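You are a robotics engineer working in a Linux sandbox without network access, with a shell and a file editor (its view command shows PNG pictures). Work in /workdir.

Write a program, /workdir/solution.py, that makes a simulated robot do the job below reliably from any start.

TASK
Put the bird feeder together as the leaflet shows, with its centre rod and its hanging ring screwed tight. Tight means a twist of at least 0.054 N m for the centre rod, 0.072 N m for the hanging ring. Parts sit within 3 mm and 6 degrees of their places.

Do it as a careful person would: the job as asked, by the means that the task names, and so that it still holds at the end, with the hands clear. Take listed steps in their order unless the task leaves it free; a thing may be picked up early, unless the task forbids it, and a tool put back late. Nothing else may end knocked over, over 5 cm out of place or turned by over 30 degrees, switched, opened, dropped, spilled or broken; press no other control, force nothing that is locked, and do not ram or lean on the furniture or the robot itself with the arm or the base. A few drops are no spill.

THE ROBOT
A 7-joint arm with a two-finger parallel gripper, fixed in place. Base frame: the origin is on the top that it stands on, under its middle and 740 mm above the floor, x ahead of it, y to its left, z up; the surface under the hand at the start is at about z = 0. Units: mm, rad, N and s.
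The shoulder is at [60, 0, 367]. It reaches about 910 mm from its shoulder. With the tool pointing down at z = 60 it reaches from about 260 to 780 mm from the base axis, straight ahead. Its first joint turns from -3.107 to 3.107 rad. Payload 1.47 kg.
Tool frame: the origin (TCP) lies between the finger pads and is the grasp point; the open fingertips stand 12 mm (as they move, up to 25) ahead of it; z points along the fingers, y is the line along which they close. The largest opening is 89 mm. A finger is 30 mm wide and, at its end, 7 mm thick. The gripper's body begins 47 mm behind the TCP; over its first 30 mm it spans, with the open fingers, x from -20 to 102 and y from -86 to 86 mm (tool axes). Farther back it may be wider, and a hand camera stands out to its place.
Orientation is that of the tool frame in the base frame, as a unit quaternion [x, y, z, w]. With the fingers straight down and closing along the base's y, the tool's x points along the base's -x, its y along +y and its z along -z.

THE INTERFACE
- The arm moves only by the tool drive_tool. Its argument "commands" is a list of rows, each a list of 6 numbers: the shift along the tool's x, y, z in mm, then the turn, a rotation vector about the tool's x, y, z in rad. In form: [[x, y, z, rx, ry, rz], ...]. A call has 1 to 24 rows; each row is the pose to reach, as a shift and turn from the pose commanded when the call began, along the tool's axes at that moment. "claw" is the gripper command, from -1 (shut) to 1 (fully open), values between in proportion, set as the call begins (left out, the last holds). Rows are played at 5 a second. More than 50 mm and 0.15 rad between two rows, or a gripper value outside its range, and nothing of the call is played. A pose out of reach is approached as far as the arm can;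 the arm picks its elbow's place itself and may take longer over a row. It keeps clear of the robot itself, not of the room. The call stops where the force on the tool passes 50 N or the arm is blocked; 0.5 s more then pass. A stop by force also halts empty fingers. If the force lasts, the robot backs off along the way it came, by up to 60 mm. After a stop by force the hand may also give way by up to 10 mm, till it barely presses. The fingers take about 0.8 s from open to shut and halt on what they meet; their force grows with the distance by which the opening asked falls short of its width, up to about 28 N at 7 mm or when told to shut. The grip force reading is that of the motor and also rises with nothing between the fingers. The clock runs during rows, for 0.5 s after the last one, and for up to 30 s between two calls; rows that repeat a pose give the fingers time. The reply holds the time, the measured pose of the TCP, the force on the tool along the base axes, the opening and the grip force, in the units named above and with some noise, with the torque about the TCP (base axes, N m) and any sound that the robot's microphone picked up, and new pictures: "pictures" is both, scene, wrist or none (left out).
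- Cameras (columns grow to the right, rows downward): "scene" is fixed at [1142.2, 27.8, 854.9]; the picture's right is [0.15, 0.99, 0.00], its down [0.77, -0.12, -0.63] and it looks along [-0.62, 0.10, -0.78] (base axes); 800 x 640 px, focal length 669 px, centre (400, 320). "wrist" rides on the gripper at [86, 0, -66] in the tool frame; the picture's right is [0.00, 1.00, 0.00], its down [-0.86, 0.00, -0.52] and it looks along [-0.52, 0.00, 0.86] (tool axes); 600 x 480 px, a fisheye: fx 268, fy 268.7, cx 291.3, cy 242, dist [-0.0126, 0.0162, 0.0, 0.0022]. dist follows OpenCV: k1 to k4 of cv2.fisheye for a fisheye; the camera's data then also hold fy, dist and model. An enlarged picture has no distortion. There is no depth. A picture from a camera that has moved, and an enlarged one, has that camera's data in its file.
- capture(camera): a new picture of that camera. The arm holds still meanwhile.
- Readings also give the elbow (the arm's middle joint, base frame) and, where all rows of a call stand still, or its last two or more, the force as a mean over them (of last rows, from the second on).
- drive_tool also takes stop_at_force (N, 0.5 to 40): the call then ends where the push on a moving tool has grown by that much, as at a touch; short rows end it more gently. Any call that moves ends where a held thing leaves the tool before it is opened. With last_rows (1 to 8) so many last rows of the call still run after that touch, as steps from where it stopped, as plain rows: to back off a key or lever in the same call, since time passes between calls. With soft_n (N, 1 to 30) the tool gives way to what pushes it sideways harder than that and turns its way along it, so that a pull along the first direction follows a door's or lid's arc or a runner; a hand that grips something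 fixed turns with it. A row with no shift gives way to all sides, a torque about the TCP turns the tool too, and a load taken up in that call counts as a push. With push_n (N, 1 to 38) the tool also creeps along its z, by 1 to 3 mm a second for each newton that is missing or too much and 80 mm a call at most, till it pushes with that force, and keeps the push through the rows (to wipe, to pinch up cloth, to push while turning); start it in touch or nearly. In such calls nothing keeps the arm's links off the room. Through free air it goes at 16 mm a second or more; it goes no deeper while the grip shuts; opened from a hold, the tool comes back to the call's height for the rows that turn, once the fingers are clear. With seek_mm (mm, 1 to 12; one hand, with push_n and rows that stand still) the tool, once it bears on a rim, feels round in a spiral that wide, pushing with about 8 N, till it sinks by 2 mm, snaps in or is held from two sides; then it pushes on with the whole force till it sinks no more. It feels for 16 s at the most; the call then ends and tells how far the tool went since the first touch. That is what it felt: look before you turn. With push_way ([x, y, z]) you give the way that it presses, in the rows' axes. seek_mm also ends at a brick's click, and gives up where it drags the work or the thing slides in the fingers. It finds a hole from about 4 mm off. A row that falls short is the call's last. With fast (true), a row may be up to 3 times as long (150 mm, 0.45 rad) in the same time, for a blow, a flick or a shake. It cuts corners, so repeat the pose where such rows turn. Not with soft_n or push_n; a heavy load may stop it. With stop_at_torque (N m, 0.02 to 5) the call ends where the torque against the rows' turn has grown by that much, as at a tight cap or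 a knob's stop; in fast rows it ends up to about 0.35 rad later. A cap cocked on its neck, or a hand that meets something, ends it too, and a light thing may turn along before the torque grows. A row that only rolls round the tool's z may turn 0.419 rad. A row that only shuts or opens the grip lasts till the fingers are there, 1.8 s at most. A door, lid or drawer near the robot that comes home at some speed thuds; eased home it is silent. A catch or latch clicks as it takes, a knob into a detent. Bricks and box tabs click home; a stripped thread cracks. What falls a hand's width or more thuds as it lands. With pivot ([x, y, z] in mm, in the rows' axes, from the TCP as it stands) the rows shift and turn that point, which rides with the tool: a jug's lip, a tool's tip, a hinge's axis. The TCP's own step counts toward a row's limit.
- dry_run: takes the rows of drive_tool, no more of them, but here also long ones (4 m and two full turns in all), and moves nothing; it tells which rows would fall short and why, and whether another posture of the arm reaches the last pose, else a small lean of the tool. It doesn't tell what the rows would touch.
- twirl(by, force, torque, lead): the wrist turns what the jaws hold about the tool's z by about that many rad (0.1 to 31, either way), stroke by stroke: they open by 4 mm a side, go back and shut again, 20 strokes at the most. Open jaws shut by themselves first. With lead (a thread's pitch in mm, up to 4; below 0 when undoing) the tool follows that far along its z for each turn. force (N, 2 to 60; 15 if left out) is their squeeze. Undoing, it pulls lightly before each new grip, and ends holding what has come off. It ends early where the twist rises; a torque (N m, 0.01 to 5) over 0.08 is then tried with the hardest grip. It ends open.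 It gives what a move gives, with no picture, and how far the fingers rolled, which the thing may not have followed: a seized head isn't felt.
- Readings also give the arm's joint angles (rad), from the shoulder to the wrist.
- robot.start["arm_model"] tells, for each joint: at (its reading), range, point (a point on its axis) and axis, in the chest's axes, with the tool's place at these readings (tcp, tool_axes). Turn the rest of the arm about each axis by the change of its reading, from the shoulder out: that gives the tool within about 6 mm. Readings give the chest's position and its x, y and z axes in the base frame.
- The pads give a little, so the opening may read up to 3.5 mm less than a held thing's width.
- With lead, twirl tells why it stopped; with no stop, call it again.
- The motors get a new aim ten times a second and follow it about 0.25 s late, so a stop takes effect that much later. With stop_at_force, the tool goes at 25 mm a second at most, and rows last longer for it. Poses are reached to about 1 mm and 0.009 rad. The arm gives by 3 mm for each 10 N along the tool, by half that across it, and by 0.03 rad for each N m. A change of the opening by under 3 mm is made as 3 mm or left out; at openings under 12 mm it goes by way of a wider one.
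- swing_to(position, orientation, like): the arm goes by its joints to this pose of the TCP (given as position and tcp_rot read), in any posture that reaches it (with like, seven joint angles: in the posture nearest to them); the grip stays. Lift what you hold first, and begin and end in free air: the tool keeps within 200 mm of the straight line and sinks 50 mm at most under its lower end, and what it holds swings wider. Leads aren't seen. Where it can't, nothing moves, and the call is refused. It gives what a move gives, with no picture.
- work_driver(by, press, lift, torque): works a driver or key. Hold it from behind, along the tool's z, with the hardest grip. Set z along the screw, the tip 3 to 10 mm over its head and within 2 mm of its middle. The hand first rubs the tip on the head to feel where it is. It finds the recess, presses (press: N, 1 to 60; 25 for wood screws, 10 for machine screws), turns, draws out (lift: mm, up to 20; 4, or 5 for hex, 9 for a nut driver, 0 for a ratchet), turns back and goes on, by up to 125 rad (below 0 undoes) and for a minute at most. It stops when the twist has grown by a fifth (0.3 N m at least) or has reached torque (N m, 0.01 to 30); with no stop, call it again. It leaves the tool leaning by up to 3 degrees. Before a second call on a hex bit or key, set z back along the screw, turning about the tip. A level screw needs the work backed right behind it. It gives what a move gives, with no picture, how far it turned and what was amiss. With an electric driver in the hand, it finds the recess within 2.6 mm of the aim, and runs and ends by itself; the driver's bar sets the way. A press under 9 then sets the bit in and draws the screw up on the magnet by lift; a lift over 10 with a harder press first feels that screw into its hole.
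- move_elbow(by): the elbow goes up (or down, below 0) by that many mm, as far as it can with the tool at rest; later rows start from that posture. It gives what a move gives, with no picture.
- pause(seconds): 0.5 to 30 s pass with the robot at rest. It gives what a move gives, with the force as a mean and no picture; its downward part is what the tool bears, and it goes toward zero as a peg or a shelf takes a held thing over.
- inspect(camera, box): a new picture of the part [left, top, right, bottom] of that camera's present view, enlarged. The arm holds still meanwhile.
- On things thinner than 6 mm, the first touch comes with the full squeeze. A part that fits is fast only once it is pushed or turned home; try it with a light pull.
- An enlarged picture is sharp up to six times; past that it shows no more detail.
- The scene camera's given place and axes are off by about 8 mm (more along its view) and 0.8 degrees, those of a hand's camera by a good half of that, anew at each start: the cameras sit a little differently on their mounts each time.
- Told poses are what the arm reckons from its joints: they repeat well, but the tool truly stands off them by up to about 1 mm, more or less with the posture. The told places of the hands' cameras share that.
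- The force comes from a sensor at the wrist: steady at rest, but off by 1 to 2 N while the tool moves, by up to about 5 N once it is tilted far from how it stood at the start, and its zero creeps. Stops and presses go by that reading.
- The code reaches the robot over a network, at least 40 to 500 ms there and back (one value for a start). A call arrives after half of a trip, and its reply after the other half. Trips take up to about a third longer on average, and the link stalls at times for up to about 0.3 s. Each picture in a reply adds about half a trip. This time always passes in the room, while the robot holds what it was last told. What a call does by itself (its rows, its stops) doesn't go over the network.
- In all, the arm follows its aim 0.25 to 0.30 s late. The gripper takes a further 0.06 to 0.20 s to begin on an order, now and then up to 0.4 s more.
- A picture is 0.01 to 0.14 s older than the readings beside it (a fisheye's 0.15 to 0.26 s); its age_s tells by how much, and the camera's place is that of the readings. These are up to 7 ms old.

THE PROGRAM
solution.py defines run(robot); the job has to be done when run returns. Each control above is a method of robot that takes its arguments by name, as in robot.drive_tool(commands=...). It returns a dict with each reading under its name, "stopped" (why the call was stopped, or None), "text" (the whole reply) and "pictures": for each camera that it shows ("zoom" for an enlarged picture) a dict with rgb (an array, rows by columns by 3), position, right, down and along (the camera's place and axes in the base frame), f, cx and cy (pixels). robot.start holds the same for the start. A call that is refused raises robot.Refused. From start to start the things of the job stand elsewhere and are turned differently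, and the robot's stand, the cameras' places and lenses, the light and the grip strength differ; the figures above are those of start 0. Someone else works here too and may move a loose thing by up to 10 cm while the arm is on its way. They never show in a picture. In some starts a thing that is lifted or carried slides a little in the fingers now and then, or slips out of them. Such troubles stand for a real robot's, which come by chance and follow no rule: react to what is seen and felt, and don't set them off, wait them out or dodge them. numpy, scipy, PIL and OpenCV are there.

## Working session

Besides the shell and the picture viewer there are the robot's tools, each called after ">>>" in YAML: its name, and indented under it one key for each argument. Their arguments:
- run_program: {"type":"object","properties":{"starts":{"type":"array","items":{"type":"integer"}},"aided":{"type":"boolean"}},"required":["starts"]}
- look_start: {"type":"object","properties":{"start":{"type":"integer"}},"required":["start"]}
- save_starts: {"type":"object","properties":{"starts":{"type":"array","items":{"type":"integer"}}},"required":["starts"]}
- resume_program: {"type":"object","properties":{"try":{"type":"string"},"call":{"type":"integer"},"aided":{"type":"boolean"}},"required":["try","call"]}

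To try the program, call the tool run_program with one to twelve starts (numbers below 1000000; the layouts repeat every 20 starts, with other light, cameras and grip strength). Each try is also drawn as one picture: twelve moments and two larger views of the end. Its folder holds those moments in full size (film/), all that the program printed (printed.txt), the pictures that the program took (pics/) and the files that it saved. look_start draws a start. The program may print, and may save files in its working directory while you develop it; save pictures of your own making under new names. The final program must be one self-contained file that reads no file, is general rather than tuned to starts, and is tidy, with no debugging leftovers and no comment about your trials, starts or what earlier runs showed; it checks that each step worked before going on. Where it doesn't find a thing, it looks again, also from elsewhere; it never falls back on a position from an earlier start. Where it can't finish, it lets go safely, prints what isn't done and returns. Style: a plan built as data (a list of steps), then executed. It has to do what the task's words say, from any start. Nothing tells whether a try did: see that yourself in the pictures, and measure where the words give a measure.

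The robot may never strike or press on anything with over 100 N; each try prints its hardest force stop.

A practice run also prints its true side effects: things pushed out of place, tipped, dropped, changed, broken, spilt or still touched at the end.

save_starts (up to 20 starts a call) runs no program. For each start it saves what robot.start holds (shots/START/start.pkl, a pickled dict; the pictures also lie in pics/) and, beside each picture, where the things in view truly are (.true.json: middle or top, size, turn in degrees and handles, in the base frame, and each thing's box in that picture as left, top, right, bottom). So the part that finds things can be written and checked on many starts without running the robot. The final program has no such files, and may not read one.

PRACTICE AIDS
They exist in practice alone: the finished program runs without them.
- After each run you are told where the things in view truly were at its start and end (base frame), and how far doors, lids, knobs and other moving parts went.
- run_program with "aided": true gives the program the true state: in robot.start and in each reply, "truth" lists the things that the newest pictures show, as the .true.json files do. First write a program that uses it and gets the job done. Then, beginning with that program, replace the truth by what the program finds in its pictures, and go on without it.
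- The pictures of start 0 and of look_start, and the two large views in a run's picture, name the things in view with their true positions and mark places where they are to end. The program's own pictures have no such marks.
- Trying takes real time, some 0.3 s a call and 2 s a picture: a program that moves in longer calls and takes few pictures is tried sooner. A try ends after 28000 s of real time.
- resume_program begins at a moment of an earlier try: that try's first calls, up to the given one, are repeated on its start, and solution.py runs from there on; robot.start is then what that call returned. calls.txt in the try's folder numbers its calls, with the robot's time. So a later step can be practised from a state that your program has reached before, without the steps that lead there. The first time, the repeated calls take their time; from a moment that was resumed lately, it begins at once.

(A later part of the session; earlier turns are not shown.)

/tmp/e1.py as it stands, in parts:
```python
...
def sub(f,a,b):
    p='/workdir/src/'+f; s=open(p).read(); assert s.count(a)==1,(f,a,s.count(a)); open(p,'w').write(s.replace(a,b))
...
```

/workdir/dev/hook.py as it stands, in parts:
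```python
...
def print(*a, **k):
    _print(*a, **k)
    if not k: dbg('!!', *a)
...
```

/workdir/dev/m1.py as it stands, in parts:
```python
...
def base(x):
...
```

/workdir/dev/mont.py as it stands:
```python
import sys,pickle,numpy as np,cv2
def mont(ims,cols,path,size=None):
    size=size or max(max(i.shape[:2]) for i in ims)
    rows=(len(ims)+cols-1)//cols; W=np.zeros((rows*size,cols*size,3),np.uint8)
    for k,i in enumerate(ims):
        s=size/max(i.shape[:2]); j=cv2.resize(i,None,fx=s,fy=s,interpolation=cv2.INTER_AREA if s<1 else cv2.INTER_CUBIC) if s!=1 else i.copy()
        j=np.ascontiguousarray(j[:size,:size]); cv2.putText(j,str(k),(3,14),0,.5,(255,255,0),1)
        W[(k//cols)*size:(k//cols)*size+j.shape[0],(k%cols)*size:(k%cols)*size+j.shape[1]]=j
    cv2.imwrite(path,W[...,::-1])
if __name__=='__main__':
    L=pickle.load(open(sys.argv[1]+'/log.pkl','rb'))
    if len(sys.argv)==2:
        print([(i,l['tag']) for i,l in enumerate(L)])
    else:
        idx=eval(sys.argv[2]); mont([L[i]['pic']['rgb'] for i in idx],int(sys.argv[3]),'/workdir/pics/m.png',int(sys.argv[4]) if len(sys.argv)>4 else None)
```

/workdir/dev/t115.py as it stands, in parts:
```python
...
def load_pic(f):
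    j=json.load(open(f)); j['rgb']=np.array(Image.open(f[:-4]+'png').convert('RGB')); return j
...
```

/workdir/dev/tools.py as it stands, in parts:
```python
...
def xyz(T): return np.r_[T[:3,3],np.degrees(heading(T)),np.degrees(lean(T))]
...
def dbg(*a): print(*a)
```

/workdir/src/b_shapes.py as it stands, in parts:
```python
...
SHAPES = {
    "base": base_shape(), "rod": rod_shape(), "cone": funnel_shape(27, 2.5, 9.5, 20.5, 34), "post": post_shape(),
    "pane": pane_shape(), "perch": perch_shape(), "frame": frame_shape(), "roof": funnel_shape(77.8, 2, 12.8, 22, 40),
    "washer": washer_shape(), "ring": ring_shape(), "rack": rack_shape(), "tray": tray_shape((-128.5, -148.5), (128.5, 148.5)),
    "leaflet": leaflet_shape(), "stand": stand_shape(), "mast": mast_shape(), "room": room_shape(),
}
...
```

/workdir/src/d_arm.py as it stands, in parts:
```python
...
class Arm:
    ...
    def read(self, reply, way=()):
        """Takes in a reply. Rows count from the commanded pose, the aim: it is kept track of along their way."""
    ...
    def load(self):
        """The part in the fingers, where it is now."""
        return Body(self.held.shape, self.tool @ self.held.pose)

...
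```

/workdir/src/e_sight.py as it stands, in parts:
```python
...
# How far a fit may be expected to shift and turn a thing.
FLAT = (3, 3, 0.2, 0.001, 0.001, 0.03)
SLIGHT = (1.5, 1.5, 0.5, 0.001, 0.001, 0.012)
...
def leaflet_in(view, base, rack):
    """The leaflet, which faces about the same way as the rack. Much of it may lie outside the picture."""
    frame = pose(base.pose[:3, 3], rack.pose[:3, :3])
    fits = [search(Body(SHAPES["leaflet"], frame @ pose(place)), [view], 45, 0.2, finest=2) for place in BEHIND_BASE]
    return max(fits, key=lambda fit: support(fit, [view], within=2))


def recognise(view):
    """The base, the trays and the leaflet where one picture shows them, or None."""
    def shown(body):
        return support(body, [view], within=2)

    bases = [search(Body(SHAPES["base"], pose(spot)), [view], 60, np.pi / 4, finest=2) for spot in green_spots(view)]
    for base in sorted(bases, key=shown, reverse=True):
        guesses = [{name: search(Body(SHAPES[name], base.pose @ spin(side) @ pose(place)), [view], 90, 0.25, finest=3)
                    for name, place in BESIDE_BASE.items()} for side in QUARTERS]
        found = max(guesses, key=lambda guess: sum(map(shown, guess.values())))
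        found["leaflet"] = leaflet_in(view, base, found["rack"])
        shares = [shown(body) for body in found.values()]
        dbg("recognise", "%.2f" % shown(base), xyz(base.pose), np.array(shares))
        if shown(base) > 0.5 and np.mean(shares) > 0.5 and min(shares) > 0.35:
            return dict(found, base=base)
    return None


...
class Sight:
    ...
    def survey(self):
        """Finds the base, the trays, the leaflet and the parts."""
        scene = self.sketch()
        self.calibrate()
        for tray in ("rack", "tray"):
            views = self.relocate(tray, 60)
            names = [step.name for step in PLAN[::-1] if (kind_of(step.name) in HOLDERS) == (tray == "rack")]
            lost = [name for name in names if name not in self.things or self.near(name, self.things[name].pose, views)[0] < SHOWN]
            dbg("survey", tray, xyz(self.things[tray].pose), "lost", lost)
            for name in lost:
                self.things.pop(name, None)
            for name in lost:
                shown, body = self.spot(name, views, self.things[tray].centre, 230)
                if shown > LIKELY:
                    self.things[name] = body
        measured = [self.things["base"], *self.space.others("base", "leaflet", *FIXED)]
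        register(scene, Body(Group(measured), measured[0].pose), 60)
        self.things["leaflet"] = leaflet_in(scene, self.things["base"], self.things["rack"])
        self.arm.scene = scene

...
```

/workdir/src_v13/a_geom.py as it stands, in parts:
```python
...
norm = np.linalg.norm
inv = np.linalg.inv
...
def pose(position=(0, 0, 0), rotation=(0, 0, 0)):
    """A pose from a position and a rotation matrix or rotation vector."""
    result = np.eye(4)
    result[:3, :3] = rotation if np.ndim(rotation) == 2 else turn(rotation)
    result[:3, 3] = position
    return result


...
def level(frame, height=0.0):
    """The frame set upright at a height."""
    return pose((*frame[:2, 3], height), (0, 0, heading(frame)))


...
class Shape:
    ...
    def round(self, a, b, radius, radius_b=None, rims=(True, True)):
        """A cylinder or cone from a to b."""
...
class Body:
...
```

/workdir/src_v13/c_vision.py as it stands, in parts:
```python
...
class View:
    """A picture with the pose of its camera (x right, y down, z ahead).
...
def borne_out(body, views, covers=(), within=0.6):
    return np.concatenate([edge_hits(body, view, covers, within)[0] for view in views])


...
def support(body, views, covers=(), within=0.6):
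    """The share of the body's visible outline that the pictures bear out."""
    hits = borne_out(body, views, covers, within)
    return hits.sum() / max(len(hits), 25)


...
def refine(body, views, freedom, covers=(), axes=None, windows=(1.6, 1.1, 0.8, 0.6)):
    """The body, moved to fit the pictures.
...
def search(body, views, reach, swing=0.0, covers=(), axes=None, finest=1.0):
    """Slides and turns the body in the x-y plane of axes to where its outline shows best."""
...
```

```bash
cd /workdir/dev; sed -n 95,160p ../src/c_vision.py; sed -n 175,266p ../src/c_vision.py; cat > t117.py <<'E'
from t115 import *
F,R=pickle.load(open('/tmp/sketches.pkl','rb'))
def cand(s):
    v=View(load_pic(F[s])); r=R[s]
    frame = pose(r['base'][0][:3, 3], r['rack'][0][:3, :3]); out=[]
    for place in BEHIND_BASE:
        b=search(Body(SHAPES["leaflet"], frame @ pose(place)), [v], 45, 0.2, finest=2)
        c=refine(b,[v],(8,8,8,0.012,0.012,0.03),windows=(7,5,4,3,2))
        out.append((b.pose,c.pose,[(borne_out(x,[v],(),w).sum(),len(borne_out(x,[v],(),w))) for x,w in ((b,2),(c,2),(c,1))]))
    return s,out
if __name__=='__main__':
    with Pool(2) as p: C=dict(p.map(cand,list(R)))
    pickle.dump(C,open('/tmp/cands.pkl','wb'))
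E
export OMP_NUM_THREADS=1 OPENBLAS_NUM_THREADS=1; time timeout 570 python3 t117.py
```

```text
    return pose(picture["position"], u @ v)


def sample(image, pixels):
    """The image's values at any array of picture places."""
    flat = np.clip(pixels, -1e4, 1e4).reshape(-1, 2).astype(np.float32)
    grid = np.resize(flat, (len(flat) // 2048 + 1, 2048, 2))
    values = cv2.remap(image, grid, None, cv2.INTER_LINEAR, borderMode=cv2.BORDER_REPLICATE)
    return values.reshape(grid.shape[0] * 2048, -1)[:len(flat)].reshape(*pixels.shape[:-1], -1)


def visible_edges(body, view, covers, spacing=6.0):
    """The body's edge points that the view shows, so many pixels apart or more, with their normals in the picture."""
    eye, step = carry(inv(body.pose), view.eye), max(spacing / view.scale(body.centre), 0.8)
    points, ways = body.shape.outline(eye, step)
    shown = ~body.shape.hides(points, eye)
    points, ways = carry(body.pose, points[shown]), ways[shown] @ body.pose[:3, :3].T
    course = (view.project(points + 0.1 * step * ways) - view.project(points)) / 0.1
    shares = np.minimum(norm(course, axis=1) / spacing, 1) * view.sees(points, covers)
    kept = np.diff(np.cumsum(shares).round(), prepend=0) > 0
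    return points[kept], unit(course[kept])[:, ::-1] * (-1, 1)


@dataclass
class Match:
    """Edge points of a body and where one view shows edges next to them."""
    points: np.ndarray
    normals: np.ndarray
    pixels: np.ndarray
    weights: np.ndarray
    scale: float

    def misses(self, view, points):
        return ((view.project(points) - self.pixels) * self.normals).sum(-1) / self.scale


def match_edges(body, view, covers, window):
    points, normals = visible_edges(body, view, covers)
    scale = view.scale(body.centre)
    if not len(points):
        return Match(points, normals, normals, np.zeros(0), scale)
    pixels, reach = view.project(points), max(window * scale, 1.5)
    steps = np.arange(-reach - 1, reach + 1.01, 0.5)
    across = pixels[:, None] + steps[:, None] * normals[:, None]
    course = (normals[:, ::-1] * (1, -1))[:, None]
    profile = np.mean([sample(view.blurred(0.8), across + k * course) for k in (-2, 0, 2)], 0)
    slope, steps = norm(profile[:, 2:] - profile[:, :-2], axis=2), steps[1:-1]
    peaks = (slope[:, 1:-1] >= slope[:, 2:]) & (slope[:, 1:-1] >= slope[:, :-2])
    merit = peaks * np.sqrt(slope[:, 1:-1]) * np.exp(-0.85 * (steps[1:-1] / reach) ** 2)
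    best, rows = merit.argmax(1) + 1, np.arange(len(points))
    before, top, after = (slope[rows, best + k] for k in (-1, 0, 1))
    offset = steps[best] + np.clip(0.25 * (before - after) / np.minimum(before - 2 * top + after, -1e-6), -0.3, 0.3)
    weights = np.clip((top - 1.8) / 4, 0, 1) * (merit.max(1) > 0)
    return Match(points, normals, pixels + offset[:, None] * normals, weights, scale)


def edge_hits(body, view, covers, within=0.6):
    """For each visible point of the body's outline, whether the picture has an edge there; and its normal."""
    match = match_edges(body, view, covers, 2 * within + view.slack / 2)
    shifts = view.slack * plane_grid((1, 1), 1 / 3).reshape(-1, 3)[:, :2] if view.slack else np.zeros((1, 2))
    near = abs(match.misses(view, match.points) - shifts @ match.normals.T) < max(within, 0.8 / match.scale)
    return max(np.minimum(2 * match.weights, 1) * near, key=np.sum), match.normals


def borne_out(body, views, covers=(), within=0.6):
    return np.concatenate([edge_hits(body, view, covers, within)[0] for view in views])
def fit_outlines(sightings, placed, size, windows, first=None):
    """Fits some numbers, each expected near 0 with a spread of 1, to edges in pictures.

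    sightings holds (shape, view, covers); placed(numbers) gives the pose of each shape.
    first holds the poses at which edges are sought the first time, if other than these.
    """
    change = np.zeros(size)
    for window in windows:
        poses, first = first or placed(change), None
        matches = [match_edges(Body(shape, at), view, covers, window) for (shape, view, covers), at in zip(sightings, poses)]
        points = [carry(inv(at), match.points) for at, match in zip(poses, matches)]
        trust = np.concatenate([match.weights * min(1.0, 40 / (len(match.points) + 1)) for match in matches]) / 0.2 ** 2
        if len(trust) < 6:
            break

        def misses(numbers):
            return np.concatenate([match.misses(view, carry(at, local)) for match, (_, view, _), at, local
                                   in zip(matches, sightings, placed(numbers), points)])

        for _ in range(4):
            miss = misses(change)
            slopes = np.array([(misses(change + 1e-3 * step) - miss) / 1e-3 for step in np.eye(size)]).T
            weights = trust / (1 + (miss / max(0.35 * window, np.median(abs(miss)))) ** 2)
            change -= np.linalg.solve(slopes.T * weights @ slopes + np.eye(size), slopes.T @ (weights * miss) + change)
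    return change


def nudge(numbers, freedom):
    change = numbers * np.array(freedom, float)
    return pose(change[:3], change[3:])


def refine(body, views, freedom, covers=(), axes=None, windows=(1.6, 1.1, 0.8, 0.6)):
    """The body, moved to fit the pictures.

    freedom holds the expected errors in three shifts and three turns along axes;
    these are the base frame's, at the body's middle, if left out.
    """
    axes = pose(body.centre) if axes is None else axes

    def moved(numbers):
        return axes @ nudge(numbers[:6], freedom) @ inv(axes) @ body.pose

    def placed(numbers):
        at = moved(numbers)
        return [shifted(at, view.slack * view.pose[:3, :2] @ shift) for view, shift in zip(views, numbers[6:].reshape(-1, 2))]

    sightings = [(body.shape, view, covers) for view in views]
    return Body(body.shape, moved(fit_outlines(sightings, placed, 6 + 2 * len(views), windows)))


def best_fit(body, rivals, views, freedom, covers, axes=None, lead=12):
    """The body as fitted where it is, and its support.

    A rival place wins if it fits worse in no view, and better by a margin that grows, up to lead, the less likely it is.
    """
    axes = pose(body.centre) if axes is None else axes
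    fits = [refine(start, views, freedom, covers, axes) for start in (body, *rivals)]
    merits = np.array([[evidence(fit, view, covers) for view in views] for fit in fits])
    gains = merits - merits[0]
    changes = [inv(axes) @ fit.pose @ inv(body.pose) @ axes for fit in fits]
    surprises = np.array([norm(np.r_[change[:3, 3], turn_of(change)] / freedom) ** 2 for change in changes])
    margins = gains.sum(1) + 2 * np.minimum(gains, 0).sum(1) - np.clip(1.5 * (surprises - surprises[0]), 4, lead)
    dbg("merits", merits.round(0).tolist(), np.array([norm(fit.vertices - fits[0].vertices, axis=1).max() for fit in fits[1:]]).round(1)) if len(rivals) > 1 and margins.max() > -4 else 0
    best = fits[margins.argmax() if margins.max() > 0 else 0]
    return best, support(best, views, covers)


def refit(body, views, freedom, covers, reach, swing):
    """Fits a body anew around its place; one that leans a little is also tried upright."""
    upright = [Body(body.shape, level(body.pose, body.pose[2, 3]))] if 0.002 < lean(body.pose) < 0.05 else []
    rivals = [search(start, views, reach, swing, covers, finest=0.7) for start in (body, *upright)]
    return best_fit(body, rivals, views, freedom, covers)


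def contrasts(body, views, covers, shifts, step):
    """For each shift of the body and each point of its outline, how strongly the picture changes across it."""
    columns = [np.zeros((len(shifts), 1))]
    for view in views:
        reach = max(0.6 * step * view.scale(body.centre), 1.2)
        points, normals = visible_edges(body, view, covers, max(7.0, 2 * reach))
        if len(points):
            pixels, image = view.project(points + shifts[:, None]), view.blurred(0.45 * reach)
            change = norm(sample(image, pixels + reach * normals) - sample(image, pixels - reach * normals), axis=2)
            columns.append(change / (change + 14) * sample(view.open, pixels)[..., 0])
    return np.hstack(columns)


def turned(body, pivot, rotation):
    return Body(body.shape, pose(pivot, rotation) @ pose(-pivot) @ body.pose)


real	1m37.962s
user	3m10.818s
sys	0m1.113s
```

```bash
cd /workdir/dev; cat > t118.py <<'E'
from tools import *
F,R=pickle.load(open('/tmp/sketches.pkl','rb')); C=pickle.load(open('/tmp/cands.pkl','rb'))
def rel(s,T): return xyz(inv(pose(R[s]['base'][0][:3,3],R[s]['rack'][0][:3,:3]))@T)[[0,1,3]]
med={l:np.median([rel(s,R[s]['leaflet'][0]) for s in R if s%20==l],0) for l in {s%20 for s in R}}
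rules={'share raw':lambda m:m[0][0]/m[0][1],'hits raw':lambda m:m[0][0],'ev raw':lambda m:2*m[0][0]-m[0][1],
 'share ref2':lambda m:m[1][0]/m[1][1],'ev ref2':lambda m:2*m[1][0]-m[1][1],'ev3 ref2':lambda m:3*m[1][0]-m[1][1],
 'share ref1':lambda m:m[2][0]/m[2][1],'ev3 ref1':lambda m:3*m[2][0]-m[2][1]}
for nm,f in rules.items():
    E={}
    for s in C:
        b=max(C[s],key=lambda c:f(c[2])); E[s]=rel(s,b[0] if 'raw' in nm else b[1])-med[s%20]
    d={s:norm(e[:2]) for s,e in E.items()}
    print(nm,'median %.1f'%np.median(list(d.values())),[(s,round(d[s])) for s in sorted(d,key=d.get)[-5:]])
for s in (51,1023,16):
    for c in C[s]: print(s,rel(s,c[0]).round(),rel(s,c[1]).round(),[(round(h),n) for h,n in c[2]])
E
python3 t118.py
```

```text
share raw median 6.3 [(1, 24), (83, 25), (32, 30), (16, 31), (51, 123)]
hits raw median 6.3 [(1, 24), (83, 25), (16, 31), (32, 50), (171, 56)]
ev raw median 6.3 [(1, 24), (83, 25), (32, 30), (16, 31), (51, 123)]
share ref2 median 9.4 [(221, 23), (146, 23), (90, 24), (14, 25), (1, 33)]
ev ref2 median 9.1 [(221, 23), (146, 23), (90, 24), (14, 25), (1, 33)]
ev3 ref2 median 9.1 [(221, 23), (146, 23), (90, 24), (14, 25), (1, 33)]
share ref1 median 9.1 [(221, 23), (146, 23), (14, 25), (90, 27), (1, 33)]
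ev3 ref1 median 9.1 [(221, 23), (146, 23), (14, 25), (90, 27), (1, 33)]
51 [-72. 216.  -1.] [-54. 199.  -2.] [(68, 173), (75, 171), (60, 171)]
51 [-105.  265.    1.] [-111.  266.    2.] [(98, 166), (99, 166), (96, 166)]
51 [ -8. 226.  -6.] [  4. 219.  -6.] [(70, 171), (87, 172), (66, 172)]
51 [ 11. 256.   2.] [ 14. 248.   3.] [(101, 182), (149, 183), (137, 183)]
51 [ 44. 199.  -0.] [ 62. 181.  -0.] [(86, 183), (109, 188), (95, 188)]
51 [ 15. 248.   2.] [ -6. 267.   4.] [(98, 182), (134, 183), (124, 183)]
1023 [-85. 196.   7.] [-84. 192.   7.] [(109, 177), (122, 175), (107, 175)]
1023 [-46. 211.  13.] [-47. 209.  13.] [(100, 179), (96, 179), (76, 179)]
1023 [ 12. 205.  10.] [ 24. 215.   9.] [(88, 188), (93, 186), (84, 186)]
1023 [ 26. 229.   8.] [ 25. 229.   8.] [(97, 185), (101, 184), (85, 184)]
1023 [ 58. 108.  -6.] [ 60. 110.  -6.] [(59, 199), (72, 197), (54, 197)]
1023 [ 27. 231.   8.] [ 25. 229.   8.] [(103, 185), (101, 184), (83, 184)]
16 [ -2. 161.   1.] [-10. 168.   3.] [(120, 222), (146, 222), (113, 222)]
16 [-88. 195.  -9.] [-92. 200. -10.] [(77, 193), (89, 191), (65, 191)]
16 [ -2. 161.   1.] [ -9. 168.   3.] [(115, 222), (148, 222), (114, 222)]
16 [ -9. 171.   2.] [-25. 183.   5.] [(128, 221), (181, 220), (157, 220)]
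16 [ 18. 164.   5.] [  0. 177.   8.] [(131, 227), (142, 228), (117, 228)]
16 [ 74. 172.   7.] [ 72. 180.   5.] [(92, 220), (124, 219), (102, 219)]
```

```bash
cd /workdir; cat > /tmp/e52.py <<'E'
exec(open('/tmp/e1.py').read().split("sub('d_arm.py'")[0])
sub('e_sight.py','''    return max(fits, key=lambda fit: support(fit, [view], within=2))
''','''    fits = [refine(fit, [view], ROUGH, windows=(7, 5, 4, 3, 2)) for fit in fits]
    return max(fits, key=lambda fit: support(fit, [view], within=2))
''')
sub('e_sight.py','''FLAT = (3, 3''','''ROUGH = (8, 8, 8, 0.012, 0.012, 0.03)
FLAT = (3, 3''')
sub('e_sight.py','''        self.things["leaflet"] = leaflet_in(scene, self.things["base"], self.things["rack"])
''','''        leaflet = leaflet_in(scene, self.things["base"], self.things["rack"])
        self.things["leaflet"] = search(Body(leaflet.shape, level(leaflet.pose)), [scene], 20, 0.05, finest=2)
''')
sub('e_sight.py','''np.mean(shares) > 0.5 and min(shares) > 0.35:''','''np.mean(shares) > 0.5 and min(shares) > 0.4:''')
E
python3 /tmp/e52.py; cd dev; export OMP_NUM_THREADS=1 OPENBLAS_NUM_THREADS=1; (time python3 t113.py 2>&1 | grep -v "  loose" | grep "recognise\|survey\|leaflet\|perch\|spot") ; python3 - <<'E'
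from tools import *
F,R=pickle.load(open('/tmp/sketches.pkl','rb'))
print(np.sort([R[s]['rack'][1] for s in R])[:8],np.sort([R[s]['tray'][1] for s in R])[:5])
E
ls t5*.py; sed -n 1,40p t52.py
```

```text
recognise 0.79 [556.    92.4    0.    42.05   0.  ] [0.63 0.9  0.7 ]
survey rack [502.86 325.54   0.   135.22   0.  ] lost []
survey tray [770.44 -67.84   0.   128.12   0.  ] lost ['ring', 'washer', 'roof', 'frame', 'cone']
spot ring 0.71 [ 746.66 -198.43    4.    128.49    0.  ]
spot washer 0.92 [ 811.5  -147.06    4.     -0.68    0.  ]
spot roof 0.87 [700.67 -74.21   4.   -13.22   0.  ]
spot frame 0.90 [877.77 -64.83   4.    38.27   0.  ]
spot cone 0.93 [800.67  41.52   4.    -6.03   0.  ]
leaflet [509.6  -87.28   0.   143.4    0.  ]
perch 1 [429.79 294.37   4.   135.22   0.  ]
perch 2 [396.68 261.01   4.   135.22   0.  ]
perch 3 [363.58 227.65   4.   135.22   0.  ]
perch 4 [330.47 194.29   4.   135.22   0.  ]
[0.46 0.46 0.51 0.52 0.54 0.54 0.54 0.58] [0.62 0.64 0.66 0.67 0.71]
t5.py
t50.py
t51.py
t52.py
t53.py
t54.py
# replay the survey on logged views with the present code
from t42 import *
import tools
for run in sys.argv[1:]:
    txt=open(f'/workdir/runs/{run}/dbg.log').read()
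    k=int(re.search(r'p(\d+) survey rack',txt).group(1))-1
    L,S=sight(run,k); print('==',run); t=time.time(); msgs=[]; tools.dbg=lambda *a:msgs.append(a)
    for tray in ("rack","tray"):
        views=S.relocate(tray,60)
        names = [step.name for step in PLAN[::-1] if (kind_of(step.name) in HOLDERS) == (tray == "rack")]
        lost = [name for name in names if name not in S.things or S.near(name, S.things[name].pose, views)[0] < SHOWN]
        for name in lost: S.things.pop(name,None)
        for name in lost:
            msgs.clear(); sh,b=S.spot(name,views,S.things[tray].centre,230)
            if sh>LIKELY: S.things[name]=b
            uns=[m for m in msgs if m[0].startswith('  loose') and not m[2] and float(m[0].split()[1])>.45]
            if tray=='rack' or uns or sh<.6: print('  ',name,'%.2f'%sh,b and xyz(b.pose),'UNSTEADY' if uns else '',*[(m[0].split()[1],m[1].round().tolist()) for m in uns],flush=True)
real	0m35.680s
user	0m35.768s
sys	0m0.877s
```

```bash
cd /workdir; cat > /tmp/e53.py <<'E'
exec(open('/tmp/e1.py').read().split("sub('d_arm.py'")[0])
sub('e_sight.py','''        found["leaflet"] = leaflet_in(view, base, found["rack"])
        shares = [shown(body) for body in found.values()]
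        dbg("recognise", "%.2f" % shown(base), xyz(base.pose), np.array(shares))
        if shown(base) > 0.5 and np.mean(shares) > 0.5 and min(shares) > 0.4:
            return dict(found, base=base)
''','''        leaflet = leaflet_in(view, base, found["rack"])
        dbg("recognise", "%.2f" % shown(base), xyz(base.pose), ["%.2f" % shown(body) for body in (*found.values(), leaflet)])
        if min(shown(base), shown(leaflet), np.mean([shown(body) for body in found.values()])) > 0.5:
            return dict(found, base=base, leaflet=leaflet)
''')
E
python3 /tmp/e53.py; cd dev; python3 - <<'E'
from tools import *
F,R=pickle.load(open('/tmp/sketches.pkl','rb')); C=pickle.load(open('/tmp/cands.pkl','rb'))
print('leaflet',np.sort([max(c[2][1][0]/c[2][1][1] for c in C[s]) for s in C])[:8])
print('trays',np.sort([(R[s]['rack'][1]+R[s]['tray'][1])/2 for s in R])[:8],'base',np.sort([R[s]['base'][1] for s in R])[:4])
E
export OMP_NUM_THREADS=1 OPENBLAS_NUM_THREADS=1; python3 t113.py 2>&1 | grep "recognise\|survey\|leaflet"; cd ..; ./build.sh; python3 /tmp/unused.py; python3 -c "import ast;ast.parse(open('/workdir/solution.py').read())"; grep -c "dbg" solution.py; rm -rf src_v14; cp -r src src_v14; diff -r src_v13 src_v14
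```

```text
leaflet [0.63 0.65 0.67 0.68 0.68 0.69 0.69 0.7 ]
trays [0.61 0.61 0.67 0.68 0.69 0.69 0.69 0.7 ] base [0.63 0.63 0.66 0.68]
recognise 0.79 [556.    92.4    0.    42.05   0.  ] ['0.63', '0.90', '0.70']
survey rack [502.86 325.54   0.   135.22   0.  ] lost []
survey tray [770.44 -67.84   0.   128.12   0.  ] lost ['ring', 'washer', 'roof', 'frame', 'cone']
leaflet [509.6  -87.28   0.   143.4    0.  ]
2303 solution.py
False False 135 6
0
diff -r src_v13/d_arm.py src_v14/d_arm.py
327c327
<         """Poses high over the middle of the work, with the hand pointing down."""
---
>         """Poses high over the middle of the work, with the hand pointing down; the outer ones draw the elbow forward."""
331,332c331,333
<         place = self.joints.points[0][:2] + 420 * np.array([np.cos(bearing), np.sin(bearing)])
<         return [(z - 350, pose((*place, z), pointing_down(yaw))) for z in (350, 430, 520)]
---
>         outward = np.array([np.cos(bearing), np.sin(bearing)])
>         return [(z - 350 + 2 * (reach - 420), pose((*self.joints.points[0][:2] + reach * outward, z), pointing_down(yaw)))
>                 for reach in (420, 560) for z in (350, 430, 520)]
335c336
<         """Takes the hand higher, where more ways are open."""
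---
>         """Takes the hand or else the elbow higher, where more ways are open."""
338c339,343
<         if arm.tool[2, 3] > 350 or not all(self.hand_clear(tool, arm.opening, 3) for tool in way):
---
>         if arm.tool[2, 3] < 350 and all(self.hand_clear(tool, arm.opening, 3) for tool in way):
>             arm.line(way[-1], 5, stop_at_force=10)
>         elif twisted(arm.angles):
>             arm.lift_elbow()
>         else:
340d344
<         arm.line(way[-1], 5, stop_at_force=10)
diff -r src_v13/e_sight.py src_v14/e_sight.py
4,5c4,6
< # Where to look first for the things around the feeder base: in its frame, and how far around.
< AROUND_BASE = {"rack": ((220, -90, 0), 90), "tray": ((-260, -20, 0), 90), "leaflet": ((0, 200, 0), 130)}
---
> # Around where to look for the trays and the leaflet, as seen from the feeder base.
> BESIDE_BASE = {"rack": (220, -90, 0), "tray": (-260, -20, 0)}
> BEHIND_BASE = list(itertools.product((-70, 0, 70), (165, 235), [0]))
7a9
> ROUGH = (8, 8, 8, 0.012, 0.012, 0.03)
30a33,40
> def leaflet_in(view, base, rack):
>     """The leaflet, which faces about the same way as the rack. Much of it may lie outside the picture."""
>     frame = pose(base.pose[:3, 3], rack.pose[:3, :3])
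>     fits = [search(Body(SHAPES["leaflet"], frame @ pose(place)), [view], 45, 0.2, finest=2) for place in BEHIND_BASE]
>     fits = [refine(fit, [view], ROUGH, windows=(7, 5, 4, 3, 2)) for fit in fits]
>     return max(fits, key=lambda fit: support(fit, [view], within=2))
> 
> 
38,39c48,49
<         guesses = [{name: search(Body(SHAPES[name], base.pose @ spin(side) @ pose(place)), [view], reach, 0.25, finest=3)
<                     for name, (place, reach) in AROUND_BASE.items()} for side in QUARTERS]
---
>         guesses = [{name: search(Body(SHAPES[name], base.pose @ spin(side) @ pose(place)), [view], 90, 0.25, finest=3)
>                     for name, place in BESIDE_BASE.items()} for side in QUARTERS]
41,43c51,54
<         dbg("recognise", "%.2f" % shown(base), xyz(base.pose), ["%.2f" % shown(body) for body in found.values()])
<         if shown(base) > 0.5 and np.mean([shown(body) for body in found.values()]) > 0.5:
<             return dict(found, base=base)
---
>         leaflet = leaflet_in(view, base, found["rack"])
>         dbg("recognise", "%.2f" % shown(base), xyz(base.pose), ["%.2f" % shown(body) for body in (*found.values(), leaflet)])
>         if min(shown(base), shown(leaflet), np.mean([shown(body) for body in found.values()])) > 0.5:
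>             return dict(found, base=base, leaflet=leaflet)
180c191,192
<         self.things["leaflet"] = search(self.things["leaflet"], [scene], 35, 0.08, finest=2)
---
>         leaflet = leaflet_in(scene, self.things["base"], self.things["rack"])
>         self.things["leaflet"] = search(Body(leaflet.shape, level(leaflet.pose)), [scene], 20, 0.05, finest=2)
```

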